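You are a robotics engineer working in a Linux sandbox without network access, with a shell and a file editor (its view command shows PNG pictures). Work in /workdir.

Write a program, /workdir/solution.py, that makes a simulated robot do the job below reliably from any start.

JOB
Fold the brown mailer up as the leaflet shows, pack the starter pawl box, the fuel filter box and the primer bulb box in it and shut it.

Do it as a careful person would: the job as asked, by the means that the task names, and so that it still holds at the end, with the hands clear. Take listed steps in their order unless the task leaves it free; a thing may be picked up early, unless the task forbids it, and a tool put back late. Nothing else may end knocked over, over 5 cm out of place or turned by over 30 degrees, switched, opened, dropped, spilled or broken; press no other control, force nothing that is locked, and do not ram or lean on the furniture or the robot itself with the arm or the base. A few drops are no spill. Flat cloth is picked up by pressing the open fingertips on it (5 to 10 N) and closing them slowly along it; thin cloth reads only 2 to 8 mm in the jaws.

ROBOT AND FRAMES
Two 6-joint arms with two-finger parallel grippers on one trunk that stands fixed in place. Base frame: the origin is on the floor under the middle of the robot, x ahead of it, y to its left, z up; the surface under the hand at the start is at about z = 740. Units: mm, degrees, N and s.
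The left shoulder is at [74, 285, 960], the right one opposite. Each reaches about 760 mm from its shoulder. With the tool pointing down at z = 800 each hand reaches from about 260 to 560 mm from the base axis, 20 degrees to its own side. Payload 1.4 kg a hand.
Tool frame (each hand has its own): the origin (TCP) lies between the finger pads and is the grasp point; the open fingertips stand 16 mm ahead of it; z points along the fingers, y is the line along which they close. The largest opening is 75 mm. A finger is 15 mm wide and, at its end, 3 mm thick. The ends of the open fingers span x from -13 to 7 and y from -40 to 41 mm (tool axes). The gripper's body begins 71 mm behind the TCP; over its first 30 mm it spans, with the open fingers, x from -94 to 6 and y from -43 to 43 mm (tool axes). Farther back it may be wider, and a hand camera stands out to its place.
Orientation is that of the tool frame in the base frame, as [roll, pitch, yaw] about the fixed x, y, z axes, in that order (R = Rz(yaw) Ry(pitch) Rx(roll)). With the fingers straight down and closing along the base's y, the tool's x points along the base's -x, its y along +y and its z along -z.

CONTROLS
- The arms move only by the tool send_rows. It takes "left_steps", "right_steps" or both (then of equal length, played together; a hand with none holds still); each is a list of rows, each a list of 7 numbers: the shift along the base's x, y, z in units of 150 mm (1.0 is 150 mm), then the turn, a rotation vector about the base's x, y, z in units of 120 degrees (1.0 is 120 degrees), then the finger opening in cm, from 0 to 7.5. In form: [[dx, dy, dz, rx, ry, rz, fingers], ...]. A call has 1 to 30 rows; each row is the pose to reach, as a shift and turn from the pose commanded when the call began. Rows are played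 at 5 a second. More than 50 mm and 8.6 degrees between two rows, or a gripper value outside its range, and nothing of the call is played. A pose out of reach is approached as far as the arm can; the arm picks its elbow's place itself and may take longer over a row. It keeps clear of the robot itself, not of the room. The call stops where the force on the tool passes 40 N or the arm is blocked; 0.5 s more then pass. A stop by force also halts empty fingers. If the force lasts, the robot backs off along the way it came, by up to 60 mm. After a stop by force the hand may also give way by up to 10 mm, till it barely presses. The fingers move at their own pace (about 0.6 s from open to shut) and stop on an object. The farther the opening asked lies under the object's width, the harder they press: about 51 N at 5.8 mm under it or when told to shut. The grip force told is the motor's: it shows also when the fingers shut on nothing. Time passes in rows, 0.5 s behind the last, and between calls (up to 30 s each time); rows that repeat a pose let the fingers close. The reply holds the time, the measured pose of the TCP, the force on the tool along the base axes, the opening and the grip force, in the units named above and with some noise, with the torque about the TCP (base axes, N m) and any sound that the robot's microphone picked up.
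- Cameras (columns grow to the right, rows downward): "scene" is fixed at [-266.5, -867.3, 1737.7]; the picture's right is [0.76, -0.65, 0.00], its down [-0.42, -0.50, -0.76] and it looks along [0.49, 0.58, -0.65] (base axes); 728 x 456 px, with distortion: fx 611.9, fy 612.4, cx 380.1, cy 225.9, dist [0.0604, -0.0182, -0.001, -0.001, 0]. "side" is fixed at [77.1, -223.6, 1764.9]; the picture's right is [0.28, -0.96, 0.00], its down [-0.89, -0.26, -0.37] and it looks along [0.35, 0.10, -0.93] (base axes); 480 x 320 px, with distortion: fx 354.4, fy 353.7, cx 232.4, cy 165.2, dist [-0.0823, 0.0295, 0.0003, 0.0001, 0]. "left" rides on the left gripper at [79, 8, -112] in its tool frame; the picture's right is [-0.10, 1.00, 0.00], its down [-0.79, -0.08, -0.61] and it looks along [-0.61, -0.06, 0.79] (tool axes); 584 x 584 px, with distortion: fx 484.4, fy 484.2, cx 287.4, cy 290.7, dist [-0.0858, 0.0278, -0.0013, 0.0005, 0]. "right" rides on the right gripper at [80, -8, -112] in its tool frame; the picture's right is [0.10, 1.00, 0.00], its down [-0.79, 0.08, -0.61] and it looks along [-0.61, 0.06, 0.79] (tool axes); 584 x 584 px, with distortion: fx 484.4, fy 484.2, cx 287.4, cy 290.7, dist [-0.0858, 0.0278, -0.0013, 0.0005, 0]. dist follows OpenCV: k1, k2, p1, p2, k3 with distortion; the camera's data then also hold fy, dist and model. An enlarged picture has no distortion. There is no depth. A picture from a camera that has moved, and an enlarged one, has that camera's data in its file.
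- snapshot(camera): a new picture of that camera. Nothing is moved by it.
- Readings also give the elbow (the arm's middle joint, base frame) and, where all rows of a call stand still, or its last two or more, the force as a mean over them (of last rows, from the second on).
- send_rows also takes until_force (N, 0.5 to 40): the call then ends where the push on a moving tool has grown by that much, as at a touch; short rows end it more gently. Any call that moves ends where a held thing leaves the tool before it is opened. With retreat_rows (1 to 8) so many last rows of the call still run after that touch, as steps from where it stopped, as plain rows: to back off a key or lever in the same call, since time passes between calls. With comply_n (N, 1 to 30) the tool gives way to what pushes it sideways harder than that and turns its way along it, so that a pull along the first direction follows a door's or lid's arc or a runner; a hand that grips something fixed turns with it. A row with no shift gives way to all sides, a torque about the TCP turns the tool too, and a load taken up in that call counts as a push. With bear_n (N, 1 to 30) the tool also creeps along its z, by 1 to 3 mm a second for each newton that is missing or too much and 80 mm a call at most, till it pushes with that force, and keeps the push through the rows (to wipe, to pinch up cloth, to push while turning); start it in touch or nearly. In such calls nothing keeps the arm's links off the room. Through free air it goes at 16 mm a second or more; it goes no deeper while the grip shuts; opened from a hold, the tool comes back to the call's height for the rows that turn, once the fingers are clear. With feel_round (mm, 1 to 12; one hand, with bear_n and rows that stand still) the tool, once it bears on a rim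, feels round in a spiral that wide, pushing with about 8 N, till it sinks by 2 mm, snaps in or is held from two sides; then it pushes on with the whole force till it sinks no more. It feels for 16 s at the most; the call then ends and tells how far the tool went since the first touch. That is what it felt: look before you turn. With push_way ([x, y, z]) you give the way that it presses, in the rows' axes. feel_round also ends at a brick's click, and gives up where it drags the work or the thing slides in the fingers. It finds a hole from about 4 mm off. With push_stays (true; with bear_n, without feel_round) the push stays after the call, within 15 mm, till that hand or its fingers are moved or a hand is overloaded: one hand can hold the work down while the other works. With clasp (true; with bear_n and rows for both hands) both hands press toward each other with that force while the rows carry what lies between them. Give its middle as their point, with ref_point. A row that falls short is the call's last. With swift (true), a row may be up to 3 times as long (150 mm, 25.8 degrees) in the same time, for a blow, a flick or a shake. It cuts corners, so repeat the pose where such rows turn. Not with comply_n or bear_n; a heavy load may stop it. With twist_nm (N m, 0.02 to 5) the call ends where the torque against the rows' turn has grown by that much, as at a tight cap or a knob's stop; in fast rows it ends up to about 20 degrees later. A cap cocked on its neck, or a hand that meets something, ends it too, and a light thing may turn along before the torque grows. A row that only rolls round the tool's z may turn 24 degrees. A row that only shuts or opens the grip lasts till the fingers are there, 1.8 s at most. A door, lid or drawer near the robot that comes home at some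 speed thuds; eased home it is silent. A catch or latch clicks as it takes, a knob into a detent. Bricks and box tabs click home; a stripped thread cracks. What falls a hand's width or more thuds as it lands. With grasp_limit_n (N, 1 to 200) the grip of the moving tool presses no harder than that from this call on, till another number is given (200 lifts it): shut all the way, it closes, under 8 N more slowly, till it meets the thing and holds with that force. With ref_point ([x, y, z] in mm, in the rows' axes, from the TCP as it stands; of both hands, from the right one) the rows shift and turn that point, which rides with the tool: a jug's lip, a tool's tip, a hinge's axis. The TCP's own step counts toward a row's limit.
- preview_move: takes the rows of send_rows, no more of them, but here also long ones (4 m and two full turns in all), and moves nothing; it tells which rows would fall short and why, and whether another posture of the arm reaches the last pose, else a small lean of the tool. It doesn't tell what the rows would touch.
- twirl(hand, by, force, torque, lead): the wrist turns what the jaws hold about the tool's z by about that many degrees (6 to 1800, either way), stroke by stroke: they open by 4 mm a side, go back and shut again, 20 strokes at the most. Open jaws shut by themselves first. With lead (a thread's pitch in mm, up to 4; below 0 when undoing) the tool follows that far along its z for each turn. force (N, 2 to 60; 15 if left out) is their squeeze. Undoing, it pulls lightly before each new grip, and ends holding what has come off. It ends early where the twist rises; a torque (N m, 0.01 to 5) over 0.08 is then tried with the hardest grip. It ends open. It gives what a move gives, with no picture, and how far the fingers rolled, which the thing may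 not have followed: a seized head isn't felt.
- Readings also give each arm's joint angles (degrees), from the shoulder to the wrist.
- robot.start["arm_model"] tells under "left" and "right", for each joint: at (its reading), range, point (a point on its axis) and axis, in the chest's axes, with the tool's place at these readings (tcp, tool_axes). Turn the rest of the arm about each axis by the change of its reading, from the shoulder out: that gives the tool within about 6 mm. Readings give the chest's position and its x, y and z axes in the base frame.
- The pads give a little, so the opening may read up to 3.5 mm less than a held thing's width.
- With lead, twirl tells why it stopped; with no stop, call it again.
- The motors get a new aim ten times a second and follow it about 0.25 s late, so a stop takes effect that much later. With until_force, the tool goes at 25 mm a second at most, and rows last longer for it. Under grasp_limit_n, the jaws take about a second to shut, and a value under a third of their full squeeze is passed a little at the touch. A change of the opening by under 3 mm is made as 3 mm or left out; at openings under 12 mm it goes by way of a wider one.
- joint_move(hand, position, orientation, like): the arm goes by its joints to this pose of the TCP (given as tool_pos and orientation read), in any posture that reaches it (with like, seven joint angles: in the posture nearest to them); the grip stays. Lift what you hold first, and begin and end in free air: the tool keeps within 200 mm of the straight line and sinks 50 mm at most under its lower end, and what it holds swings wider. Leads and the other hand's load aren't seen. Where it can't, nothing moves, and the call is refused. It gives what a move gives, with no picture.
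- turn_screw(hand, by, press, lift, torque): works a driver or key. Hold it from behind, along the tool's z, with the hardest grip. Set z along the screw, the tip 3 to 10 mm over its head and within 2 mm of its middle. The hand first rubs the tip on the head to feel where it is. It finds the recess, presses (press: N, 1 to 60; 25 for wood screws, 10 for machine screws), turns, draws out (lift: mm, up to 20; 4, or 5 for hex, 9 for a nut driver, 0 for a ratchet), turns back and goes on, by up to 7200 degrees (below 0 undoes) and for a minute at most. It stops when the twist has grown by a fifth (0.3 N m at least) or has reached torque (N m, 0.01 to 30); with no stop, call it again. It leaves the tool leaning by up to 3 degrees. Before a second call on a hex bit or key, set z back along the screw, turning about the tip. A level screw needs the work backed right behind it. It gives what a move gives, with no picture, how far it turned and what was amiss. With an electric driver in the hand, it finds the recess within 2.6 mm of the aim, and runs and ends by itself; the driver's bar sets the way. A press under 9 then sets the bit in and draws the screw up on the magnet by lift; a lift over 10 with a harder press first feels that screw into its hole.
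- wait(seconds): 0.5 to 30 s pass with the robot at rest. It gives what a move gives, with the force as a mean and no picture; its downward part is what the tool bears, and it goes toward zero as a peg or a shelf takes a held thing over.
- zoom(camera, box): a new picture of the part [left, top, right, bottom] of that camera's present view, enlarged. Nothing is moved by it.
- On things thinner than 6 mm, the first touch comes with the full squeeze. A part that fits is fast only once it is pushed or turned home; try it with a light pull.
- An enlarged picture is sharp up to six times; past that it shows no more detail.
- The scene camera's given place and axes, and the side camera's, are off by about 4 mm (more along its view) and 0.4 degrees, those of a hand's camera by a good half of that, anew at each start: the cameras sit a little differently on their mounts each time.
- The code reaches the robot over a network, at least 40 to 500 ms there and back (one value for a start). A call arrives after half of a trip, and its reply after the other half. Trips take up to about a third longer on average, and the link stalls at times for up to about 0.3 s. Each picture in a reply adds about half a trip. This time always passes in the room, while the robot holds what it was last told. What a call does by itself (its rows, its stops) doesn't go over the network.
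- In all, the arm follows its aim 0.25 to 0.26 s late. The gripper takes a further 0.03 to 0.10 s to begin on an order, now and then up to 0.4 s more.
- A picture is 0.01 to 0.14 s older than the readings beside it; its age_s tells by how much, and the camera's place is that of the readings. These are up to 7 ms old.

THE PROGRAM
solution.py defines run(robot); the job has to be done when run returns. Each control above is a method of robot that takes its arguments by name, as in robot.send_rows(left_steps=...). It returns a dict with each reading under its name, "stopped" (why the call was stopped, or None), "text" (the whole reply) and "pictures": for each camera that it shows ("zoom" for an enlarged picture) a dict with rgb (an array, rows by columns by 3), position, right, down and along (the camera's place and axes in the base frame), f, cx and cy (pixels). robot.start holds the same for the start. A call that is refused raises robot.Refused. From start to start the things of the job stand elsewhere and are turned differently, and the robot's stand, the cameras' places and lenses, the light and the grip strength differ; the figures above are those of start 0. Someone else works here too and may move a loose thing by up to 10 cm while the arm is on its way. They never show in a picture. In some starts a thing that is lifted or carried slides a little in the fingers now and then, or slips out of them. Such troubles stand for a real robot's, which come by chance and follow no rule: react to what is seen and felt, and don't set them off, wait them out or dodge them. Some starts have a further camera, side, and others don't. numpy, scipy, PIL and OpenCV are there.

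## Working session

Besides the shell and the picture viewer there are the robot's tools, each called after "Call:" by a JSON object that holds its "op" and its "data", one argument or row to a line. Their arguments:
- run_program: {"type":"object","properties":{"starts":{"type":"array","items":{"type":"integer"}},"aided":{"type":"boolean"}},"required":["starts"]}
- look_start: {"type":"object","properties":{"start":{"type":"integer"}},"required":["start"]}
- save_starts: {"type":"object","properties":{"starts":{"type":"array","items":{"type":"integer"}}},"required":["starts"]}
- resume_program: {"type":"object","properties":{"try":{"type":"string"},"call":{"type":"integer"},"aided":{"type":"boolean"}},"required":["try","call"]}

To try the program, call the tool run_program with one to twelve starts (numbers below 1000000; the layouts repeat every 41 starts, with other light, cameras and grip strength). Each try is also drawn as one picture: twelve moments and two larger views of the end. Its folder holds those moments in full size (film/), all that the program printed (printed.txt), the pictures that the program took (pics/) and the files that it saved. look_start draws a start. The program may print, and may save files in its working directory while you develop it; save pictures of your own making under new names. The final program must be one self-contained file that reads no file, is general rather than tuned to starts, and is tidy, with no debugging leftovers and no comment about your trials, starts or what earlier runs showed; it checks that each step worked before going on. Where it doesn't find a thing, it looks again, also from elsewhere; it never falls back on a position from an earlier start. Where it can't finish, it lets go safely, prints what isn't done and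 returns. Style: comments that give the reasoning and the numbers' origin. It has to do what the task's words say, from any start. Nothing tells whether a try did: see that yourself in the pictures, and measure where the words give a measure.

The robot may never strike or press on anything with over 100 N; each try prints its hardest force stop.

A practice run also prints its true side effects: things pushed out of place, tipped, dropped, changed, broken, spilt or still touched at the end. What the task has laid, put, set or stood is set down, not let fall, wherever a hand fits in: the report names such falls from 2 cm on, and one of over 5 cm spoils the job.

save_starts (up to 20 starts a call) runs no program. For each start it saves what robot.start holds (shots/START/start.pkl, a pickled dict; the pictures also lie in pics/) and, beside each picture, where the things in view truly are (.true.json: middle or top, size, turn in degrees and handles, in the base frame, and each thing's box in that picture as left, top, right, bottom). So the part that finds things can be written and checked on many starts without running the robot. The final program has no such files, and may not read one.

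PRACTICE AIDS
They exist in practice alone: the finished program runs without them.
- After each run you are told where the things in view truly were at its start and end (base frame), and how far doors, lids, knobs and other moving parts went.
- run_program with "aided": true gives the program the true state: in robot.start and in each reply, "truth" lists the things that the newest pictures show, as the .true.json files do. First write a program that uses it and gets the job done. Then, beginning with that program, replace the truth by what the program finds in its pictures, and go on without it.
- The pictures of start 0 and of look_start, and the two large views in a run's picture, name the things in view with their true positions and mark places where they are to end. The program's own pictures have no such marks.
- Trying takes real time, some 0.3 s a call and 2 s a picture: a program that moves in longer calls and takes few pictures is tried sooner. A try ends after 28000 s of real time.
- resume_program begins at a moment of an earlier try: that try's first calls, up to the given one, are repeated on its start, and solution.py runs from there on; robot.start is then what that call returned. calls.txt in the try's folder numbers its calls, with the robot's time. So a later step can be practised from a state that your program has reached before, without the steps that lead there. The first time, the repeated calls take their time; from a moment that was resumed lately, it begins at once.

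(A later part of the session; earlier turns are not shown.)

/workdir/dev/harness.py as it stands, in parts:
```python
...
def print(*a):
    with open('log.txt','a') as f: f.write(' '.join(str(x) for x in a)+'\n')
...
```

```bash
cd /workdir && cat > /tmp/rs.py <<'E'
import re,sys,glob
for f in sorted(sum([glob.glob(f'runs/{p}_start*/log.txt') for p in sys.argv[1:]],[])):
    rows=[];cur=None
    for l in open(f):
        if l.startswith('STAGE'): st=l.split()[1]; first=True
        m=re.match(r'(in -16|roll \d+|low|hard G\S+ o\S+|slid G\S+|above|pressed) ([rl]) \[(.*?)\] miss \[(.*?)\]',l)
        if m and st in('4','5'):
            t=m[2].upper()
            g=lambda k:(re.search(rf' {t}{k}=(\S+)',l) or [0,'0'])[1]
            if m[1]=='in -16': cur=[f.split('/')[1][:14].ljust(13),t]; rows.append(cur)
            if cur is None: continue
            k=m[1].split()[0]
            if m[1] in('roll 150','roll 180','roll 205','roll 230','roll 255') or k in('hard','pressed'):
                cur.append(f"{'' if k=='roll' else k[0]}{float(g('T')):.0f}/{float(g('I')):.0f}")
    for r in rows: print(' '.join(x.ljust(7) if i>1 else x for i,x in enumerate(r)))
E
ls runs | sed 's/_.*//' | sort -u | tail -12 | tr '\n' ' '; python3 /tmp/rs.py 095 091 090 089 | head -80
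```

```text
084 085 086 087 088 089 090 091 092 093 094 095 089_start43   R 54/13   83/12   91/28   93/46   94/67   h70/110 p95/86 
089_start43   L 55/13   86/11   99/17   99/38   99/60   h73/108 p95/86 
089_start46   R 55/13   83/12   94/23   96/42   97/63   h70/110 p95/86 
089_start46   L 55/12   85/11   99/16   99/40   99/60   h69/111 p88/92 
089_start47   R 54/13   82/12   96/20   98/42   98/62   h70/110 p95/86 
089_start47   L 54/12   83/12   99/18   99/40   98/63   h72/108 p95/86 
089_start48   R 56/12   85/11   93/23   96/43   96/64   h70/110 p88/92 
089_start48   L 55/12   85/11   99/16   99/40   99/60   h69/111 p92/89 
089_start52   R 57/12   85/11   96/21   98/41   98/61   h70/110 p92/88 
089_start52   L 55/13   84/12   99/16   99/40   99/61   h70/110 p95/86 
089_start54   R 55/13   84/11   94/21   97/41   97/63   h70/110 p92/88 
089_start54   L 52/13   84/12   99/14   99/38   99/60   h72/108 p90/91 
089_start55   R 54/12   83/12   95/21   97/41   98/62   h71/110 p94/86 
089_start55   L 55/12   83/11   99/17   99/39   98/61   h72/108 p90/91 
089_start56   R 55/12   84/12   92/26   94/47   95/66   h68/112 p93/87 
089_start56   L 55/12   84/12   99/17   99/41   98/61   h72/108 p95/86 
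089_start57   R 56/12   86/11   97/20   98/40   98/61   h70/110 p91/90 
089_start57   L 54/13   84/11   99/18   99/39   98/61   h71/109 p94/86 
089_start58   R 56/12   83/12   95/21   98/42   98/62   h70/110 p90/90 
089_start58   L 55/12   84/12   99/17   99/41   99/61   h72/108 p94/86 
090_start48   R 53/13   85/11   99/17   99/39   99/60   h76/105 p87/93 
090_start48   L 55/12   85/11   99/16   99/39   99/61   h71/110 p94/86 
090_start52   R 56/12   85/11   95/21   97/41   98/62   h70/110 p94/87 
090_start52   L 56/12   84/12   99/18   99/39   97/64   h72/108 p95/86 
090_start54   R 53/13   85/11   97/18   98/40   98/62   h68/112 h69/111 p93/87 
090_start54   L 50/13   83/11   99/14   99/38   99/60   h73/107 p95/86 
090_start56   R 57/12   83/12   91/26   93/47   95/66   h69/111 p88/92 
090_start56   L 54/12   84/11   99/16   99/40   99/61   h71/110 p95/86 
090_start59   R 52/13   80/13   88/29   90/47   92/71   h69/111 p95/86 
090_start59   L 53/12   85/12   99/17   99/40   99/60   h72/108 p95/86 
090_start60   R 54/13   84/12   98/17   99/39   98/62   h70/110 p92/89 
090_start60   L 56/12   84/11   99/17   99/38   99/61   h72/108 p94/87 
091_start82   R 56/12   84/12   96/20   98/40   98/62   h70/110 p94/86 
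091_start82   L 53/13   84/12   99/17   99/44   98/61   h70/110 p93/87 
091_start83   R 54/13   84/12   92/24   94/46   95/66   h70/110 p91/90 
091_start83   L 55/13   85/12   99/19   99/41   98/61   h72/108 p94/86 
091_start84   R 55/13   83/12   91/26   94/47   95/66   h67/113 p91/89 
091_start84   L 54/13   84/12   99/16   99/40   99/60   h69/111 p95/86 
091_start85   R 54/13   84/12   99/19   99/40   99/61   h70/110 p91/90 
091_start85   L 52/13   82/12   99/15   99/43   98/61   h69/111 p94/86 
091_start86   R 53/12   82/12   91/23   93/43   96/64   h69/111 p87/93 
091_start86   L 55/12   86/11   99/17   99/40   99/60   h73/107 p93/87 
091_start87   R 56/12   84/11   90/29   94/45   95/66   h70/110 p93/87 
091_start87   L 57/12   85/11   99/16   99/39   96/63   h72/108 p94/86 
091_start88   R 53/13   83/12   98/18   99/39   98/62   h70/110 p90/90 
091_start88   L 55/12   84/12   99/16   99/39   99/60   h73/107 p95/86 
091_start89   R 56/12   85/12   95/24   98/41   98/61   h71/110 p94/87 
091_start89   L 53/13   84/11   99/16   99/40   99/61   h69/111 p90/90 
091_start90   R 56/12   85/12   98/18   98/40   98/61   h70/110 p95/86 
091_start90   L 55/13   85/11   99/17   99/40   99/60   h70/110 p93/88 
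091_start91   R 54/13   85/12   92/24   94/46   95/66   h77/103 p95/86 
091_start91   L 52/13   85/11   99/16   99/40   99/60   h77/103 p94/86 
095_start28   R 50/13   67/26   61/55   55/84   46/108  h53/125 h58/121 h58/121 p35/83 
095_start28   R 33/72   35/78   37/91   44/102  50/120  h57/123 h58/122 h57/122 p37/84 
095_start28   R 33/72   36/79   34/97   45/102  52/119  h57/122 h59/121 h59/121 p37/84 
095_start28   R 33/72   36/79   37/92   45/103  53/120  h57/122 h57/122 h58/121 p35/86 
095_start61   R 53/12   83/12   95/20   97/40   98/62   h70/110 p94/86 
095_start61   L 54/13   84/11   99/17   99/40   99/61   h72/108 p93/87 
095_start63   R 55/12   84/12   96/20   98/42   98/62   h70/110 p93/87 
095_start63   L 54/12   83/11   99/16   99/40   96/64   h70/110 p91/89 
095_start67   R 56/12   83/12   90/28   92/48   93/69   h69/111 p93/87 
095_start67   L 55/12   85/11   99/18   99/39   99/61   h74/107 p95/86 
095_start69   R 55/12   84/11   95/21   97/41   98/62   h71/110 p91/89 
095_start69   L 53/12   85/11   99/18   99/40   98/61   h74/106 p94/86 
095_start92   R 54/12   84/11   94/23   96/42   97/63   h70/110 p94/86 
095_start92   L 57/12   85/11   99/16   99/38   99/61   h72/108 p94/86 
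095_start93   R 53/12   83/12   96/19   98/40   98/61   h69/111 p94/86 
095_start93   L 54/13   85/11   99/16   99/39   99/61   h69/111 p95/86 
095_start94   R 54/12   84/11   98/18   98/39   98/62   h70/110 p94/86 
095_start94   L 54/13   85/11   99/17   99/40   99/61   h72/109 p95/86 
```

```bash
cd /workdir && cat src/k_run.py && cat src/c_card.py | sed -n 1,101p
```

```text
    # ------------------------------------------------------------ the leaflet's steps, each begun from what is seen

    def expect(self, flap, least, most=180):
        if not least <= self.mailer.angles[flap] <= most:
            raise Trouble(f"the {flap} flap stands at {self.mailer.angles[flap]:.0f} degrees")

    def look(self):
        self.park(*HANDS)
        return self.observe(*self.flaps)

    def prepare(self):
        self.take_stock()
        self.plan()

    def stand_walls(self):
        self.flaps = "front", "back", "lid"
        if self.mailer.angles["front"] < 20:
            self.lay_across()
        elif self.wall_ease(self.mailer) < 4:
            self.carry(self.route(self.mailer, self.stage)[0])
            self.look()
        for wall, action in (("front", self.raise_front), ("back", self.raise_back)):
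            if self.mailer.angles[wall] < 50:
                action()
                self.look()
                self.expect(wall, 50)
        self.squeeze_walls()
        self.look()
        self.expect("front", 68)
        self.expect("back", 68)

    def bring_round(self):
        for _ in range(5):
            off = self.station.place() - self.mailer.place()
            if abs(off[0]) < 13 and abs(off[1]) < 18 and abs(wrap(off[2])) < 4:
                return
            self.carry(self.route(self.mailer, self.station)[0])
            self.look()
        raise Trouble("the mailer could not be turned to the robot")

    def fold_ears(self, name):
        ears = {wall: wall + "ear" + TAGS[name] for wall in ("back", "front")}
        self.flaps = "front", "back", "lid", *ears.values()
        self.bring_round()
        self.hold_wall(partner(name))
        for wall, ear in ears.items():
            if self.mailer.angles[ear] < 60:
                self.fold_ear(name, wall)
        self.park(name)
        self.let_go(partner(name), 40)
        self.look()
        for ear in ears.values():
            self.expect(ear, 50)

    def fold_side(self, name):
        other, (outer, top, inner) = partner(name), (part + TAGS[name] for part in ("outer", "top", "inner"))
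        self.flaps = "front", "back", "lid", outer, top, inner
        self.bring_round()
        self.hold_wall(other)
        if self.mailer.angles[outer] < 80:
            self.rig.heard.clear()
        if self.mailer.angles["outer" + TAGS[other]] < 80:
            self.stand_back(name)
        self.roll_side(name)
        self.lock_side(name)
        self.park(name)
        self.let_go(other, 40)
        self.look()
        self.expect(outer, 80)
        if not self.clicked():
            raise Trouble("the tabs have not clicked")
        self.mailer.angles.update({outer: 90, top: 90, inner: 90})

    def fill(self, key):
        self.flaps = "back", "lid"
        self.pack(key)

    def bend_wing(self, name):
        wing = "wing" + TAGS[name]
        self.flaps = "lid", wing
        self.bring_round()
        self.hold_wall(partner(name))
        self.fold_wing(name)
        self.park(name)
        self.let_go(partner(name), 40)
        self.look()
        self.expect(wing, 75)

    def shut(self):
        self.flaps = "back", "lid", "tuck"
        if self.mailer.angles["lid"] > 70:
            self.travel("left", self.lid_pressing("left", 55))
            self.press_lid("left")
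        else:
            self.bring_round()
            self.hold_wall("right", True)
            if self.mailer.angles["tuck"] < 35:
                self.fold_tuck("left")
            self.catch_tuck("left")
            self.let_go("right", 30)
            self.park("right")
            self.close_lid("left")
        self.look()
        self.expect("lid", 70)

    def withdraw(self, name):
        """Let go of the card and draw the hand back along its fingers, or upward where it cannot go that way."""
        arm = self.rig.arms[name]
        P, R = arm.pose()
        ways = [P - far * R[:, 2] + rise * UP for rise in (0, 40) for far in (70, 40)] + [P + 50 * UP]
        out = max(ways, key=lambda way: min(self.ease(name, [(way, R)]), 3))
        self.rig.move(**{name: [Step(P, R), Step(opening=min(OPEN, arm.gap + 22 * (arm.gap > .8))), Step(), Step(), Step(out)]})

    def recover(self):
        """After a mishap: put a held box back, get both hands clear, the higher one first, and see how things stand."""
        if self.bench is None:
            return
        for name, arm in sorted(self.rig.arms.items(), key=lambda item: -item[1].pose()[0][2]):
            if arm.holding and self.still_holds(name):
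                self.rig.move(**{name: Step(arm.step.P * [1, 1, 0] + (BENCH + 115) * UP)})
                self.set_down(name, *arm.holding[1:])
            elif np.linalg.norm(arm.step.P - self.rest(name).P) > 30:
                self.withdraw(name)
        self.look()

    def stages(self):
        return [("finding the mailer and the boxes", self.prepare),
                ("raising the front and back walls", self.stand_walls),
                *((f"folding in the {name} ears", partial(self.fold_ears, name)) for name in HANDS),
                *((f"folding the {name} side wall", partial(self.fold_side, name)) for name in HANDS[::-1]),
                *((f"packing the {key}", partial(self.fill, key)) for key in PARTS),
                *((f"bending the lid's {name} wing", partial(self.bend_wing, name)) for name in HANDS[::-1]),
                ("shutting the lid", self.shut)]

    def attempt(self, what, stage, tries=4):
        """Do a stage; after a mishap, get clear and begin it again. A refused call or a failed fit is a mishap like any other."""
        for k in range(tries):
            try:
                if k:
                    self.recover()
                stage()
                return True
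            except Exception as trouble:
                print(f"While {what}: {trouble}.")
        return False


def run(robot):
    job = Job(robot)
    stages = job.stages()
    for k, (what, stage) in enumerate(stages):
        if not job.attempt(what, stage):
            job.attempt("letting go", job.recover, 2)
            print("Not done:", "; ".join(what for what, _ in stages[k:]))
            return
    print("The mailer is folded, packed and shut.")


# ---------------------------------------------------------------- the mailer's shape

# Mailer frame: origin under the middle of the floor panel, u to the right, v to the back, z up. Outlines and creases
# were measured in pictures of the flat blank. Each entry: parent, a point of the crease, the way the panel extends
# from it, and its outline.
THICK = 3.0
MID = THICK / 2


def mirrored(half):
    return half + [(-u, v) for u, v in half[::-1] if u]


def panel_table():
    table = {
        "floor": (None, (0, 0), (0, 0), [(98.3, -56.6), (98.3, 56.6), (-98.3, 56.6), (-98.3, -56.6)]),
        "front": ("floor", (0, -56.5), (0, -1),
                  mirrored([(0, -108.5), (5.3, -110), (9.2, -113.8), (10.7, -119.2), (95.1, -119.2), (95.1, -56.6)])),
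        "back": ("floor", (0, 56.5), (0, 1), mirrored([(95.1, 56.6), (95.1, 119.6)])),
        "lid": ("back", (0, 119.6), (0, 1), mirrored([(87.6, 119.6), (87.6, 229.2)])),
        "tuck": ("lid", (0, 229.2), (0, 1),
                 mirrored([(82.5, 229.2), (82.5, 264.2), (81.2, 272.2), (76.3, 279.4), (68.8, 284.1), (61.3, 285.5)])),
    }
    for s, tag in ((1, "R"), (-1, "L")):
        def add(name, parent, crease, outline):
            points = [(s * u, v) for u, v in outline]
            table[name + tag] = (parent, (s * crease, 0), (s, 0), points if s > 0 else points[::-1])

        ear = [(95.1, 59.8), (143.3, 59.8), (146.8, 63.6), (146.8, 101.2), (122.2, 115.2), (95.1, 117.5)]
        inner = [(168.2, -53.4), (228.7, -50.7), (228.7, -40.5), (231.4, -38.6), (231.4, -20.4), (228.7, -18.6)]
        add("outer", "floor", 98.3, [(98.3, -56.8), (103.3, -57.7), (161.2, -57.7), (161.2, 57.7), (103.3, 57.7), (98.3, 56.8)])
        add("top", "outer" + tag, 161.2, [(161.2, -53.7), (168.2, -53.4), (168.2, 53.4), (161.2, 53.7)])
        add("inner", "top" + tag, 168.2, inner + [(u, -v) for u, v in inner[::-1]])
        add("backear", "back", 94.9, ear)
        add("frontear", "front", 94.9, [(u, -v) for u, v in ear[::-1]])
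        add("wing", "lid", 87.0, [(87.6, 122.2), (95.3, 123.3), (105.3, 127.7), (114.5, 134.2), (123.1, 142.8), (132, 154.4),
                                  (140.8, 168.7), (140.8, 203.2), (87.6, 222.2)])
    return table


def panel_points(outline, spacing):
    """Points along a panel's border and all over it, on its middle plane."""
    outline = np.array(outline, np.float32)
    border = [np.linspace(a, b, int(np.linalg.norm(b - a) / spacing) + 2) for a, b in zip(outline, np.roll(outline, -1, 0))]
    grid = np.mgrid[-235:235:spacing, -120:290:spacing].reshape(2, -1).T
    points = np.vstack(border + [p for p in grid if cv2.pointPolygonTest(outline, tuple(map(float, p)), False) > 0])
    return np.c_[points, np.full(len(points), MID)]


PANELS = panel_table()
PANEL_POINTS = {name: panel_points(panel[3], 8) for name, panel in PANELS.items()}
PANEL_FACES = {name: np.array([[(u, v, z) for u, v in panel[3]] for z in (0, THICK)]) for name, panel in PANELS.items()}


class Mailer:
    """Where the mailer lies and how far each crease is bent."""

    def __init__(self, x, y, yaw, angles=None):
        self.x, self.y, self.yaw = x, y, yaw
        self.angles = dict.fromkeys(PANELS, 0.0) | (angles or {})
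        self.axes = turn(UP, yaw)

    def place(self):
        return np.array([self.x, self.y, self.yaw])

    def bent(self, **angles):
        return Mailer(*self.place(), self.angles | angles)

    def toward(self, goal, share):
        change = goal.place() - self.place()
        return Mailer(*(self.place() + share * np.r_[change[:2], wrap(change[2])]), self.angles)

    def at(self, u, v, z=0.0):
        return np.array([self.x, self.y, BENCH]) + self.axes @ [u, v, z]

    def way(self, u, v, z=0.0):
        return self.axes @ [u, v, z]

    def local(self, P):
        return (np.asarray(P, float) - self.at(0, 0)) @ self.axes

    def frames(self):
        """For each panel the turn and shift that take its flat (u, v, z) to the room."""
        out = {}
        for name, (parent, crease, outward, _) in PANELS.items():
            if parent is None:
                out[name] = self.axes, self.at(0, 0)
                continue
            R, t = out[parent]
            bend = turn([outward[1], -outward[0], 0], self.angles[name])
            pivot = np.array([*crease, MID])
            out[name] = R @ bend, t + R @ (pivot - bend @ pivot)
        return out

    def points(self):
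        return np.vstack([PANEL_POINTS[name] @ R.T + shift for name, (R, shift) in self.frames().items()])

    def faces(self):
        return [face for name, (R, shift) in self.frames().items() for face in PANEL_FACES[name] @ R.T + shift]
```

```bash
cd /workdir && cat > /tmp/sb.py <<'E'
import re,sys,glob
for f in sorted(sum([glob.glob(f'runs/{p}_start*/log.txt') for p in sys.argv[1:]],[])):
    out=[f.split('/')[1][:14].ljust(13)];st=None;last=''
    for l in open(f):
        if l.startswith('STAGE'): st=l.split()[1]
        if st!='4': continue
        g=lambda k:(re.search(rf' {k}=(\S+)',l) or [0,'-'])[1]
        if l.startswith('OBS') and len(out)==1: e=re.search(r'err \[(.*?)\]',l)[1]
        if l.startswith('holding'): out.append('err['+' '.join(e.split())+'] B'+g('B'))
        m=re.match(r'(behind|stood|tipped|roll 205) ([rl]) \[(.*?)\] miss \[(.*?)\]',l)
        if m:
            if m[1] in('behind','stood'): out.append(f"{m[1][0]} [{' '.join(m[4].split())}] B{g('B')} w{g('Rw')}")
            elif m[1]=='tipped': out.append('-> B'+g('B'))
            else: out.append('T'+g('RT')); break
    print(' '.join(out))
E
python3 /tmp/sb.py 095 091 090 089 | head -50
```

```text
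Traceback (most recent call last):
  File "/tmp/sb.py", line 9, in <module>
    if l.startswith('holding'): out.append('err['+' '.join(e.split())+'] B'+g('B'))
                                                           ^
NameError: name 'e' is not defined. Did you mean: 're'?
```

```bash
cd /workdir && cat src/f_job.py
```

```text
# ---------------------------------------------------------------- the job

POKE = 4.0  # the opening for pushing: nearly shut, but with no squeeze that could nip the card
TOUCH = 5.0  # from the middle of the fingertips to the middle plane of a panel that they push


def leaning(way, degrees, camera):
    """Tool axes for a hand that leans from its fingertips toward `way`, with its camera on the side `camera`."""
    return tool_axes(-cosd(degrees) * UP - sind(degrees) * unit(way), x=camera)


class Crease:
    """A panel's crease. Places are given by how far out from it they are and how far above the parent's outer face."""

    def __init__(self, mailer, panel, aside=0.0):
        parent, point, outward, _ = PANELS[panel]
        R, shift = mailer.frames()[parent]
        self.out, self.up, self.along = R @ [*outward, 0], R[:, 2], R @ [abs(outward[1]), abs(outward[0]), 0]
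        self.origin = shift + R @ [*point, 0] + aside * self.along

    def leaning(self, degrees):
        """Tool axes for a hand that leans outward, square to the crease, with its camera toward the robot."""
        return leaning(self.out, degrees, self.along * np.sign(self.along @ BACKWARD))

    def at(self, out, up):
        return self.origin + self.way(out, up)

    def way(self, out, up):
        return out * self.out + up * self.up

    def polar(self, radius, angle, behind=0.0):
        """A point on the panel when bent by `angle`, or `behind` its middle plane on the outer side."""
        return self.at(0, MID) + self.turned(radius, behind, angle)

    def turned(self, radial, behind, angle):
        return self.way(radial * cosd(angle) + behind * sind(angle), radial * sind(angle) - behind * cosd(angle))

    def angle_at(self, P, behind=0.0):
        """How far the panel is bent when it touches P."""
        d = P - self.at(0, MID)
        out, up = d @ self.out, d @ self.up
        return wrap(np.degrees(np.arctan2(up, out) + np.arcsin(behind / max(np.hypot(out, up), 10))) - 90) + 90


def sighting(side, camera, target, over=28, way=None):
    """The step that puts a hand's camera at one point and has it see another, `over` degrees off the fingers' line.

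    The fingertips show at 32 degrees, so less than that is seen whole. The camera stands on the side `way` of the hand.
    """
    sight = unit(np.subtract(target, camera))
    R = tool_axes(sight, x=-UP if way is None else way) @ turn([0, 1, 0], over)
    return Step(camera - R @ [80, 8 * side, -128], R, OPEN)


class Job:
    def __init__(self, robot):
        self.rig = Rig(robot)
        self.mailer = self.bench = None
        self.samples, self.views, self.boxes, self.flaps = [], [], {}, ()
        self.station = self.stage = Mailer(398, 0, -90)
        self.random = np.random.default_rng(0)

    def rest(self, name):
        """Where a hand waits: high on its own side, its camera on the place where the mailer is finished."""
        side = self.rig.arms[name].side
        return sighting(side, self.station.at(-330 * side, -50, 370), self.station.at(0, 15, 45), 25)

    def park(self, *names):
        for name in names:
            arm, rest = self.rig.arms[name], self.rest(name)
            if np.linalg.norm(arm.step.P - rest.P) > 8:
                self.travel(name, rest, pause=1)
            if arm.adrift:
                self.rig.jump(name, rest.P + 5 * UP, rest.R)

    def off_things(self, points):
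        """Distance from the things on the bench that are not part of the job. The tallest, the leaflet, leans away."""
        return Chart.read(self.bench.free, points) + .25 * (points[:, 2] - BENCH)

    def room(self, name, opening):
        """A function that tells how much room (mm) the arm has at given joint angles."""
        arm, other = self.rig.arms[name], self.rig.arms[partner(name)]
        things = cKDTree(np.vstack([self.mailer.points()] + [box.points() for box in self.boxes.values()]))
        others, sizes = map(np.concatenate, zip(*(arm_balls(other.side, q, other.gap) for q in (other.q, other.aim))))

        def room(q):
            centres, radii = arm.balls(q, opening)
            if arm.holding:
                centres, radii = np.vstack([centres, arm.model.pose(q)[0] + 22 * UP]), np.r_[radii, 45]
            apart = np.linalg.norm(centres[:, None] - others, axis=2) - sizes - 15
            free = np.min([things.query(centres)[0], centres[:, 2] - BENCH, apart.min(1), self.off_things(centres)], 0)
            return min((free - radii).min(), body_clearance(arm.side, q) + 5)
        return room

    def travel(self, name, step, pause=0):
        """Go through free air to `step`, by the shortest of a few routes that keeps clear of everything known."""
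        arm = self.rig.arms[name]
        ends = arm.step, step.after(arm.step)
        room = self.room(name, max(end.opening for end in ends))
        first, last = (self.rig.solve(name, end.P, end.R) for end in ends)

        def detours(end):
            steps = [Step(end.P + shift, end.R, end.opening) for up in (0, 45, 100, 170)
                     for shift in ([0, 0, up], [-60, 0, up], [0, 90 * arm.side, up], [-90, 120 * arm.side, up])]
            return [(s, q) for s in steps for q in [arm.model.joints(s.P, s.R)] if margin(q) > 0]

        def least(a, b, enough=20.0):
            """The least room on a leg; near the route's ends no more is asked than they have themselves."""
            count = int(np.degrees(abs(b - a).max()) / 4) + 2
            return min(min(room(q), enough) - min(enough, *(r + 1.5 * np.degrees(abs(q - end).max()) for r, end in tight))
                       for q in np.linspace(a, b, count))

        tight = [(room(q), q) for q in (first, last)]
        starts, goals = ([(s, q, least(q, end)) for s, q in detours(e)] for e, end in zip(ends, (first, last)))
        routes = sorted(((a, b) for a in starts for b in goals),
                        key=lambda r: np.abs(np.diff([first, r[0][1], r[1][1], last], axis=0)).max(1).sum()
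                        + 1e-4 * np.linalg.norm([r[0][0].P - ends[0].P, r[1][0].P - ends[1].P]))
        best = -np.inf, [ends[1]]
        for a, b in routes:
            score = min(a[2], b[2])
            if score > best[0]:
                score = min(score, least(a[1], b[1]))
                best = max(best, (score, [s for s, end in zip((a[0], b[0]), ends) if any(s.P != end.P)] + [ends[1]]), key=lambda r: r[0])
            if best[0] > -2:
                break
        self.log('travel', name, best[0], len(best[1]), [r for r, q in tight])
        return self.rig.move(**{name: best[1]}, by_joints=True, speed=40, pause=pause)

    def hand_view(self, name):
        arm, other = self.rig.arms[name], self.rig.arms[partner(name)]
        view = View(self.rig.robot.snapshot(camera=name)["pictures"][name])
        view.hide_own_fingers(*arm.read_pose, arm.gap)
        view.stance = Stance(arm, view)
        self.place_camera(view)
        view.hide_balls(*arm_balls(other.side, other.q, other.gap))
        return view

    def place_camera(self, view):
        view.C, view.R = view.stance.camera(self.rig.arms[view.stance.name].model)

    def overview(self, rings):
        """Pictures of the bench from high above, each arm swinging round its shoulder."""
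        views = []
        for outward, radius, height, pitch in rings:
            steps = {}
            for name, arm in self.rig.arms.items():
                out = heading(outward * arm.side)
                P = mount_point(arm.side) * [1, 1, 0] + radius * out + (BENCH + height) * UP
                steps[name] = Step(P, leaning(-out, pitch, -out), OPEN)
                if arm.step is None:
                    self.rig.jump(name, steps[name].P + 5 * UP, steps[name].R)
            self.rig.move(**steps, by_joints=True, speed=40, pause=2)
            views += [self.hand_view(name) for name in HANDS]
        return views

    def learn_from(self, views):
        """Keep those pictures of the flat blank whose outline fits, as samples for the calibration."""
        for view in views:
            fit = camera_over_blank(view, self.mailer)
            if fit is None and (view.kind == CARD).mean() > .04:
                place, _ = fit_shape([self.card_evidence(view)], lambda x: Mailer(*x), self.mailer.place(), [40, 40, 6], (32, 16, 8))
                fit = camera_over_blank(view, Mailer(*place))
            if fit is not None:
                self.samples.append(Sample(view, fit))

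    def card_evidence(self, view):
        """Brown counts as card only in front of the bare bench: the wall and the leaflet's pictures are brown too."""
        card = view.kind == CARD
        if self.bench is not None:
            pixels = np.mgrid[4:card.shape[0]:8, 4:card.shape[1]:8][::-1].transpose(1, 2, 0)
            behind = view.on_level(pixels.reshape(-1, 2), BENCH).reshape(*pixels.shape[:2], 3)
            bare = (Chart.read(self.bench.inland, behind) > 10) & (Chart.read(self.bench.free, behind) > 5)
            card &= cv2.resize(bare.astype(np.uint8), card.shape[::-1]) > 0
        return Evidence(view, card, view.kind == TEAL)

    def look_round(self):
        views = self.overview([(60, 220, 240, 0), (45, 290, 330, 22), (-12, 290, 330, 22), (10, 220, 240, 0), (-35, 220, 240, 0)])
        self.rig.move(**{name: self.rest(name) for name in HANDS}, by_joints=True, speed=40, pause=2)
        return views + [self.hand_view(name) for name in HANDS]

    def take_stock(self):
        """Find the blank, the boxes and the free bench, and calibrate the arms on the blank."""
        views = self.look_round()
        scene = View(self.rig.robot.snapshot(camera="scene")["pictures"]["scene"])
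        blank = find_blank([scene]) or find_blank(views + [scene])
        if blank is None:
            raise Trouble("the flat mailer was not found")
        self.mailer, self.samples = blank, []
        self.learn_from(views)
        for last in (False, True):
            self.fit_arms(6 if last else 1)
            for view in views:
                self.place_camera(view)
            self.boxes = {key: box for key in PARTS for box in [find_box(views, key)] if box}
            self.bench = Bench(views, [scene], [self.mailer, *self.boxes.values()])
            if not last:
                self.survey()
        for key in PARTS.keys() - self.boxes.keys():
            self.seek_box(key)

    def fit_arms(self, least):
        """Calibrate, leaving out pictures whose outline was matched falsely; true ones miss by 1 to 3 spreads."""
        for _ in range(3):
            if min(sum(s.stance.name == name for s in self.samples) for name in HANDS) < least:
                break
            self.mailer, misfit = calibrate(self.rig.arms, self.samples, self.mailer, (10, 10, 2))
            self.log('calibrated', self.mailer.place(), len(misfit), misfit.max())
            if misfit.max() < 6:
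                return
            self.samples = [s for s, e in zip(self.samples, misfit) if e < max(6, misfit.max() / 5)]
        raise Trouble("the arms could not be calibrated on the blank")

    def survey_poses(self, name, count):
        """Hand poses that look at the flat blank and differ as much as can be in their joint angles."""
        arm, m, room = self.rig.arms[name], self.mailer, self.room(name, OPEN)
        border = np.array([m.at(u, v) for u, v in BORDER[::20]])
        random, found = self.random, []
        for _ in range(4000):
            P = m.at(random.uniform(-200, 200), random.uniform(-150, 230), random.uniform(55, 150))
            facing = heading(random.uniform(-120, 120) - 30 * arm.side)
            R = tool_axes([random.uniform(-.2, 1), -arm.side * random.uniform(-.3, 1.3), -1], x=-facing)
            camera, sight = P + R @ [80, 0, -128], R @ [-.61, 0, .79]
            body = P + np.array([[-94, 43, -87], [-94, -43, -87], [105, 0, -128], [-44, 0, -200]]) @ R.T
            abroad = np.linalg.norm((body - m.at(0, 0))[:, :2], axis=1).max()
            if sight[2] > -.7 or body[:, 0].min() < 200 or body[:, 2].min() < BENCH + 80 or abroad > 300:
                continue
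            seen = (border - camera) @ np.stack([R @ [-.79, 0, -.61], R[:, 1], sight], 1)
            seen = seen[:, :2] / seen[:, 2:]
            seen = seen[(seen[:, 0] > -.55) & (seen[:, 0] < -.08) & (abs(seen[:, 1]) < .55)]
            q = arm.model.joints(P, R)
            if len(seen) >= 22 and seen.std(0).min() > .09 and margin(q) > 5 and (P[1] - m.y) * arm.side > -80 and room(q) > 25:
                found.append((q, Step(P, R, OPEN)))
            if len(found) == 80:
                break
        joints = np.array([q for q, _ in found]) / np.radians([20, 20, 25, 30, 25, 70])
        chosen = [int(np.linalg.norm(joints - joints.mean(0), axis=1).argmin())]
        while len(chosen) < min(count, len(found)):
            chosen.append(int(np.linalg.norm(joints[:, None] - joints[chosen], axis=2).min(1).argmax()))
        return [found[i][1] for i in sorted(chosen, key=lambda i: joints[i, 5])]

    def survey(self):
        """Look at the flat blank from many hand poses, to learn from it where the hands truly are."""
        for name in HANDS:
            for step in self.survey_poses(name, 7):
                self.travel(name, step, pause=1)
                self.learn_from([self.hand_view(name)])
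            self.park(name)

    def ease(self, name, poses):
        """How easily an arm takes these poses: the least of its joints' margins (degrees) and of its room from the body (mm)."""
        arm, least = self.rig.arms[name], 90.0
        for P, R in poses:
            q = arm.model.joints(P, R)
            if margin(q) <= 0:
                return margin(q)
            least = min(least, margin(q), body_clearance(arm.side, q) - 5)
        return least

    def observe(self, *flaps, hands=HANDS):
        """Look at the mailer with the parked hands, and fit its place and the angles of the named flaps."""
        self.views = [self.hand_view(name) for name in hands]
        self.mailer = fit_mailer([self.card_evidence(view) for view in self.views], self.mailer, flaps)
        return self.mailer.angles

    def confirm(self, name):
        """Before a hand touches the mailer, the parked one checks that nobody has moved it meanwhile. Gives what it saw."""
        seen = fit_mailer([self.card_evidence(self.hand_view(partner(name)))], self.mailer, ())
        if np.linalg.norm(seen.place() - self.mailer.place()) > 20:
            raise Trouble("the mailer has been moved")
        return seen
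```

```bash
cd /workdir && sed -i "s/;st=None;last=''/;st=None;e='?'/" /tmp/sb.py && python3 /tmp/sb.py 095 091 090 089 | head -50
```

```text
089_start43   err[?] B69.7 b [1.2 -3.1 -5.3] B81.7 w1.5 s [0.7 -3.1 -4.1] B92.4 w1.5 -> B84.7 T90.9
089_start46   err[?] B71.3 b [1.4 -4.3 -7.6] B82.5 w1.2 s [2.1 -0.7 -5.2] B92.4 w1.2 -> B85.3 T93.9
089_start47   err[?] B71.0 b [0.5 -1.6 -3.1] B81.7 w1.0 s [0.4 -2.9 -4.3] B92.4 w1.3 -> B85.6 T95.8
089_start48   err[?] B71.0 b [1.1 -1.7 -2.8] B81.1 w0.9 s [1.1 -2.6 -3.7] B92.2 w1.2 -> B85.0 T92.9
089_start52   err[?] B69.6 b [2. -5. -7.9] B75.7 w- s [2.3 -1.3 -6.9] B92.4 w-0.5 -> B85.4 T95.6
089_start54   err[?] B69.7 b [1.4 -2.8 -6.4] B79.5 w0.9 s [0.7 -3.9 -6.7] B91.6 w1.4 -> B85.3 T94.4
089_start55   err[?] B70.3 b [0.1 -3. -6.1] B80.7 w0.8 s [0.6 -3.7 -3.8] B92.3 w1.2 -> B85.3 T95.0
089_start56   err[?] B70.5 b [2.3 -3.2 -5.6] B78.9 w1.0 s [1.7 -2.5 -3.9] B91.2 w1.2 -> B84.8 T91.5
089_start57   err[?] B70.7 b [2.2 -1.5 -4.4] B80.9 w0.9 s [1.5 -3. -4.6] B92.4 w1.3 -> B85.8 T97.0
089_start58   err[?] B71.1 b [1.1 -2.7 -3.9] B81.3 w0.9 s [0.9 -4.2 -3.7] B92.4 w1.3 -> B85.4 T95.4
090_start48   err[?] B71.3 b [1. -3.3 -5.9] B81.0 w0.8 s [1.3 -3.6 -6.1] B91.8 w1.3 -> B86.8 T98.7
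090_start52   err[?] B69.2 b [2.2 -5.5 -8.3] B75.4 w- s [1.6 -1.7 -6.2] B92.4 w- -> B85.4 T94.7
090_start54   err[?] B69.1 b [2.3 -5.3 -7.5] B72.4 w-0.6 s [2.6 -3.8 -5.8] B92.4 w-0.6 -> B86.3 T97.1
090_start56   err[?] B70.7 b [1.5 -2.9 -4.6] B79.9 w1.0 s [0.6 -1.8 -3.4] B91.2 w1.3 -> B84.6 T90.9
090_start59   err[?] B69.0 b [1.4 -1.5 -5.7] B79.4 w1.1 s [1.6 -1.7 -4.5] B91.9 w1.1 -> B83.6 T87.6
090_start60   err[?] B70.1 b [2.7 -5.4 -8.4] B78.0 w- s [3.5 -2.5 -6.7] B92.4 w-1.5 -> B86.3 T98.1
091_start82   err[9.8 1.3 0.4] B71.4 b [1.8 -2.8 -4.3] B82.5 w1.1 s [1.5 -3.3 -3.2] B92.4 w1.4 -> B85.6 T96.4
091_start83   err[9.9 -0.9 -0.4] B69.4 b [1.2 -2.1 -4.3] B81.1 w1.1 s [0.7 -3.9 -2.8] B92.4 w1.5 -> B85.1 T91.6
091_start84   err[-5.7 4.4 0.] B70.4 b [1.8 -3.4 -5.2] B79.5 w1.3 s [1.1 -3.8 -4.9] B92.0 w1.4 -> B84.5 T91.2
091_start85   err[8.4 0.7 -0.2] B70.8 b [0.9 -3.5 -6.4] B79.0 w0.7 s [-0. -6. -5.7] B92.3 w1.1 -> B86.6 T98.9
091_start86   err[2.5 0.7 -0.] B70.7 b [1.8 -1.7 -4.5] B81.5 w1.0 s [0.5 -3. -2.7] B92.4 w1.5 -> B85.3 T90.8
091_start87   err[-8.3 5.6 0.8] B71.7 b [1.7 -4.1 -6.3] B77.6 w- s [3.1 -1.3 -7.] B92.4 w-1.2 -> B85.8 T90.0
091_start88   err[-2.7 0.3 0.2] B71.1 b [0.4 -0.6 -2.8] B79.7 w0.6 s [1. -5.1 -2.9] B91.8 w1.1 -> B86.4 T98.5
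091_start89   err[-1.4 1.2 0.] B72.5 b [1.2 -2.2 -5.1] B80.9 w0.9 s [1.1 -2.5 -4.1] B92.4 w1.3 -> B85.6 T95.2
091_start90   err[4.2 -1.9 -0.9] B70.0 b [1.9 0.4 -5.8] B78.9 w0.7 s [2.2 -2.8 -5.8] B89.9 w1.1 -> B85.9 T97.7
091_start91   err[4.2 0.1 -0.8] B70.0 b [1.6 -3.3 -6.] B80.6 w0.9 s [1.2 -4.6 -3.5] B92.3 w1.4 -> B84.8 T91.8
095_start28   err[8.3 -4.4 0.2] B67.5 b [7.5 4.3 0.7] B72.5 w1.8 s [8.4 2.3 -3.5] B82.5 w-3.2 -> B75.8 T61.0
095_start61   err[7.4 0.1 0.3] B70.0 b [2. -4.5 -8.1] B76.0 w- s [1.9 -1.1 -6.4] B92.4 w- -> B85.5 T94.9
095_start63   err[9.4 -1.5 -0.3] B72.0 b [0.8 -1.2 -2.7] B81.5 w0.7 s [0.3 -3.5 -3.5] B92.4 w1.2 -> B85.8 T96.1
095_start67   err[-3.7 2.1 0.2] B69.5 b [1.3 -3.5 -6.8] B78.4 w0.9 s [-0.2 -3.5 -6.7] B91.5 w1.2 -> B84.0 T89.7
095_start69   err[8.5 -1.6 -0.1] B70.3 b [2. -2.4 -3.] B80.1 w0.8 s [1.5 -4.5 -3.2] B92.4 w1.2 -> B85.4 T95.2
095_start92   err[3.4 -0.2 -0.6] B69.4 b [0.5 -0.6 -3.3] B79.6 w0.8 s [1.3 -3.7 -4.3] B92.1 w1.2 -> B85.1 T93.8
095_start93   err[-9.2 -2.1 -0.3] B68.7 b [4.2 -6.4 -7.] B74.7 w-0.5 s [4.1 -3.4 -7.1] B91.9 w-1.0 -> B85.6 T95.7
095_start94   err[5.8 1.5 -0.3] B71.0 b [0.7 -2. -2.4] B82.5 w1.2 s [0.4 -3.2 -2.9] B92.4 w1.4 -> B85.9 T97.5
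```

```bash
cd /workdir && cat src/fa_plan.py && grep -n "def fit_mailer" -A22 src/e_box.py && grep -n "def arm_balls" -B2 -A32 src/a_geo.py; grep -n "^def \|^class " src/a_geo.py | tr '\n' ' '
```

```text
    # ------------------------------------------------------------ where the work is done

    def route(self, start, goal):
        """Stages for sliding the mailer to `goal`, bowed aside where something is in the way, and by how much room is still short."""
        low = start.points()
        low = start.local(low[low[:, 2] < BENCH + 70][::5])
        ends = [m.at(0, 46) for m in (start, goal)]  # the flat blank fits a circle of 250 mm round this point
        count = int(max(3, abs(wrap(goal.yaw - start.yaw)) / 6, np.linalg.norm(ends[1] - ends[0]) / 20))
        best = np.inf, None
        for size, way in [(0, 0)] + [(size, way) for size in (30, 60, 100) for way in range(0, 360, 45)]:
            if size / 10 > best[0]:
                break
            stages, short = [], 0
            for f in np.linspace(0, 1, count + 1):
                yaw = start.toward(goal, f).yaw
                middle = (1 - f) * ends[0] + f * ends[1] + size * np.sin(np.pi * f) * heading(way)
                m = Mailer(*(middle - 46 * heading(yaw + 90))[:2], yaw, start.angles)
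                room = Chart.read(self.bench.free, m.at(0, 0) + low @ m.axes.T).min()
                short = max(short, min(30, 150 * f) - room, 70 - Chart.read(self.bench.inland, middle))
                stages.append(m)
            best = min(best, (short + size / 10, stages), key=lambda b: b[0])
        return best[1], best[0]

    def plan(self):
        """Choose where the walls are raised and where the mailer is finished, and mark the bench that this needs.

        The fingers must stand upright on the bench to lift a flap's edge, and reach no farther than x = 450 that way.
        So the front and back walls are raised with the blank lying across, each on one hand's side, and the rest is done
        with its front toward the robot.
        """
        def zone(m, u, front, back):
            return np.array([m.at(-u, front), m.at(u, front), m.at(u, back), m.at(-u, back)])

        def overhang(points):
            return max(0, 20 - Chart.read(self.bench.inland, np.array(points)).min())

        def station_cost(m):
            crowded = max(0, 30 - self.bench.free[Chart.draw([zone(m, 330, -130, 130)])].min())
            return (abs(m.x - 398) + abs(m.y) / 2 + 3 * abs(m.yaw + 90)
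                    + 5 * (overhang([m.at(u, v) for u, v in ((-250, 0), (250, 0), (-98, -45), (98, -45))]) + crowded))

        def stage_cost(m):
            crowded = max(0, 30 - self.bench.free[Chart.draw([zone(m, 90, -220, 390)])].min())
            short = self.route(self.mailer, m)[1] + self.route(m.bent(front=84, back=78), self.station)[1]
            return (abs(m.x - 370) / 2 + abs(abs(m.y) - 30) / 2 + abs(wrap(m.yaw - self.mailer.yaw))
                    + 5 * (overhang([m.at(0, v) + [x, 0, 0] for x in (-10, 70) for v in (-140, 305)]) + crowded + short))

        stations = [Mailer(x, y, yaw) for x in (398, 410) for y in range(-60, 61, 20) for yaw in range(-98, -81, 4)]
        self.station = min(stations, key=station_cost)
        self.stage = min((Mailer(x, s * y, 90 + 83 * s) for s in (1, -1) for x in (345, 370, 395) for y in (0, 30, 60)), key=stage_cost)
        slides = self.route(self.mailer, self.stage)[0] + self.route(self.stage.bent(front=84, back=78), self.station)[0]
        hands = [zone(self.stage, 130, -250, 420), zone(self.station, 290, -140, 130)]
        shadow = zone(self.station, 125, 0, 400)  # a box there could not be reached past the standing lid
        self.needed = Chart.distance(Chart.draw([face for m in slides for face in m.faces()] + hands + [shadow]))
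        self.log('plan', self.station.place(), station_cost(self.station), self.stage.place(), stage_cost(self.stage))

    # ------------------------------------------------------------ sliding the flat blank

    def drag(self, stages):
        """Press both hands on the flat blank and slide it through the stages, as far as one hold allows.

        The fingertips grip the card better than the card grips the bench.
        """
        rig = self.rig
        spots = np.mgrid[-200:201:25, -100:275:25].reshape(2, -1).T
        on_card = [any(cv2.pointPolygonTest(np.float32(panel[3]), tuple(map(float, p)), False) >= 0 for panel in PANELS.values())
                   for p in spots]
        spots = spots[on_card & (cKDTree(BORDER).query(spots)[0] > 18)]
        tracks = np.array([[m.at(u, v, THICK) for m in stages] for u, v in spots])
        axes = {name: leaning([-.5, arm.side, 0], 18, BACKWARD) for name, arm in rig.arms.items()}
        left, right = (np.array([[self.ease(name, [(P + 15 * BACKWARD, axes[name]), (P + 40 * UP, axes[name])]) > 10
                                  for P in track] for track in tracks])
                       & (Chart.read(self.bench.inland, tracks) > 15) for name in HANDS)
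        apart = tracks[:, None] - tracks
        counts = np.cumprod(left[:, None] & right & (apart[..., 1] > 150), axis=2).sum(2)
        off_middle = np.linalg.norm((tracks[:, None] + tracks).mean(2) / 2 - [370, 0, BENCH], axis=2)
        merit = 1000 * counts - abs(np.linalg.norm(apart[:, :, 0], axis=2) - 250) - off_middle
        pair = np.unravel_index(merit.argmax(), merit.shape)
        count = counts[pair]
        if count < 2:
            raise Trouble("the blank is out of reach")
        ways = {name: tracks[k, :count] for name, k in zip(HANDS, pair)}
        for name in HANDS:
            self.travel(name, Step(ways[name][0] + 40 * UP, axes[name], POKE))
        rig.move(**{name: [Step(way[0]), Step(way[0], push=-7 * UP)] for name, way in ways.items()}, speed=12, pause=1)
        self.note(f'drag {spots[list(pair)].tolist()} {count}/{len(stages)}', *HANDS)
        rig.move(**{name: [Step(b, push=3.5 * unit(b - a + 1e-3) - 7 * UP) for a, b in zip(way, way[1:])]
                    for name, way in ways.items()}, speed=12, pause=1)
        self.note('dragged', *HANDS)
        self.mailer = stages[count - 1]
        rig.move(**{name: [Step(way[-1]), Step(way[-1] + 50 * UP)] for name, way in ways.items()})

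    def lay_across(self):
        for _ in range(6):
            self.clear_boxes()
            self.observe()
            m = self.mailer
            if np.hypot(m.x - self.stage.x, m.y - self.stage.y) < 30 and self.wall_ease(m) > 12:
                return
            self.drag(self.route(m, self.stage)[0])
        raise Trouble("the blank did not follow the fingers")
136:def fit_mailer(evidence, mailer, flaps):
137-    """The mailer's place and the named flaps' angles as the pictures show them, searched from what was expected."""
138-    area = sum(e.inside.sum() for e in evidence)
139-
140-    def misfit(m):
141-        return mismatch(evidence, m) / max(area, 1)
142-
143-    def make(x):
144-        return Mailer(*x[:3], mailer.angles | dict(zip(flaps, x[3:])))
145-
146-    def refine(m):
147-        m = make(fit_shape(evidence, make, m.place(), [40, 40, 15], (32, 16, 8))[0])
148-        for blurs in ((16, 8), (8, 4), (4, 2)):
149-            for group, postures in POSTURES.items():
150-                if group[0] in flaps:
151-                    expected = m.bent(**{flap: mailer.angles[flap] for flap in group})
152-                    m = min([m] + [m.bent(**dict(zip(group, np.broadcast_to(p, len(group))))) for p in postures], key=misfit)
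153-                    if misfit(expected) < misfit(m) + .002:  # a flap within the outline could stand at any angle
154-                        m = expected
155-            m = make(fit_shape(evidence, make, [*m.place(), *(m.angles[f] for f in flaps)], [20, 20, 10] + [10] * len(flaps), blurs)[0])
156-        return m
157-
158-    found = refine(mailer)
162-
163-
164:def arm_balls(side, q, opening):
165-    """Centres and radii of balls that cover the hand, the wrist with its motor and the forearm."""
166-    P, R, points, axes = chain(side, q)
167-    finger = FINGER_BALLS + [0, opening / 2, 0, 0]
168-    balls = np.vstack([finger, finger * [1, -1, 1, 1], HAND_BALLS * [1, side, 1, 1]])
169-    wrist = points[4] + np.outer([0, 38, 74], axes[4])
170-    forearm = np.linspace(points[3], points[2], 6)
171-    return np.vstack([P + balls[:, :3] @ R.T, wrist, forearm]), np.r_[balls[:, 3], 36, 35, 35, 50, [42] * 5]
172-
173-
174-def weight_torques(side, q):
175-    """Rough joint torques (N m) from the links' own weight, which bends the arm a little."""
176-    P, R, points, axes = chain(side, q)
177-    masses = ((1.2, (points[1] + points[2]) / 2, 1), (1.0, (points[2] + points[3]) / 2, 2),
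178-              (0.4, points[4], 3), (0.9, P + R @ [-35, 0, -116], 5))
179-    torques = np.zeros(6)
180-    for mass, at, last in masses:
181-        arm = at - points[:last + 1]
182-        torques[:last + 1] += 9.81e-3 * mass * (arm[:, 0] * axes[:last + 1, 1] - arm[:, 1] * axes[:last + 1, 0])
183-    return torques
184-
185-
186-class ArmModel:
187-    """Maps the joint readings of one arm to where its fingertips and camera truly are.
188-
189-    The numbers are: six joint zero errors, a shift and a tilt of the whole arm, six joint flexibilities (degrees
190-    per N m), and a shift and a turn of the camera on its mount. Their means and spreads were measured by fitting
191-    this model to hand-camera pictures of the flat blank.
192-    """
193-
194-    MEAN = np.array([0, 0, 0, 0, 0, 0, 0, 0, -2, 0, -1.25, 0, .06, .10, .55, .8, .7, 0, 0, 0, 0, 0, 0])
195-    SPREAD = np.array([1, .7, .7, 3, 3, 4, 8, 6, 4, .3, .3, .001, .03, .04, .15, .25, .4, 2, 2, 1.5, .2, .2, .2])
196-    PLAY = np.radians([.12, .02, 0, .02, .03, .05])  # gear play: the link trails its motor by this much
30:class Trouble(Exception): 36:def unit(v): 41:def turn(axis, degrees): 45:def rotvec(R): 49:def sind(a): 53:def cosd(a): 57:def wrap(a, period=360.0): 61:def cross(a, b): 65:def heading(degrees): 69:def partner(name): 73:def tool_axes(z, x): 87:def mount_point(side): 91:def chain(side, q): 113:def inverse(side, P, R): 139:def margin(q): 144:def body_clearance(side, q): 164:def arm_balls(side, q, opening): 174:def weight_torques(side, q): 186:class ArmModel: 
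```

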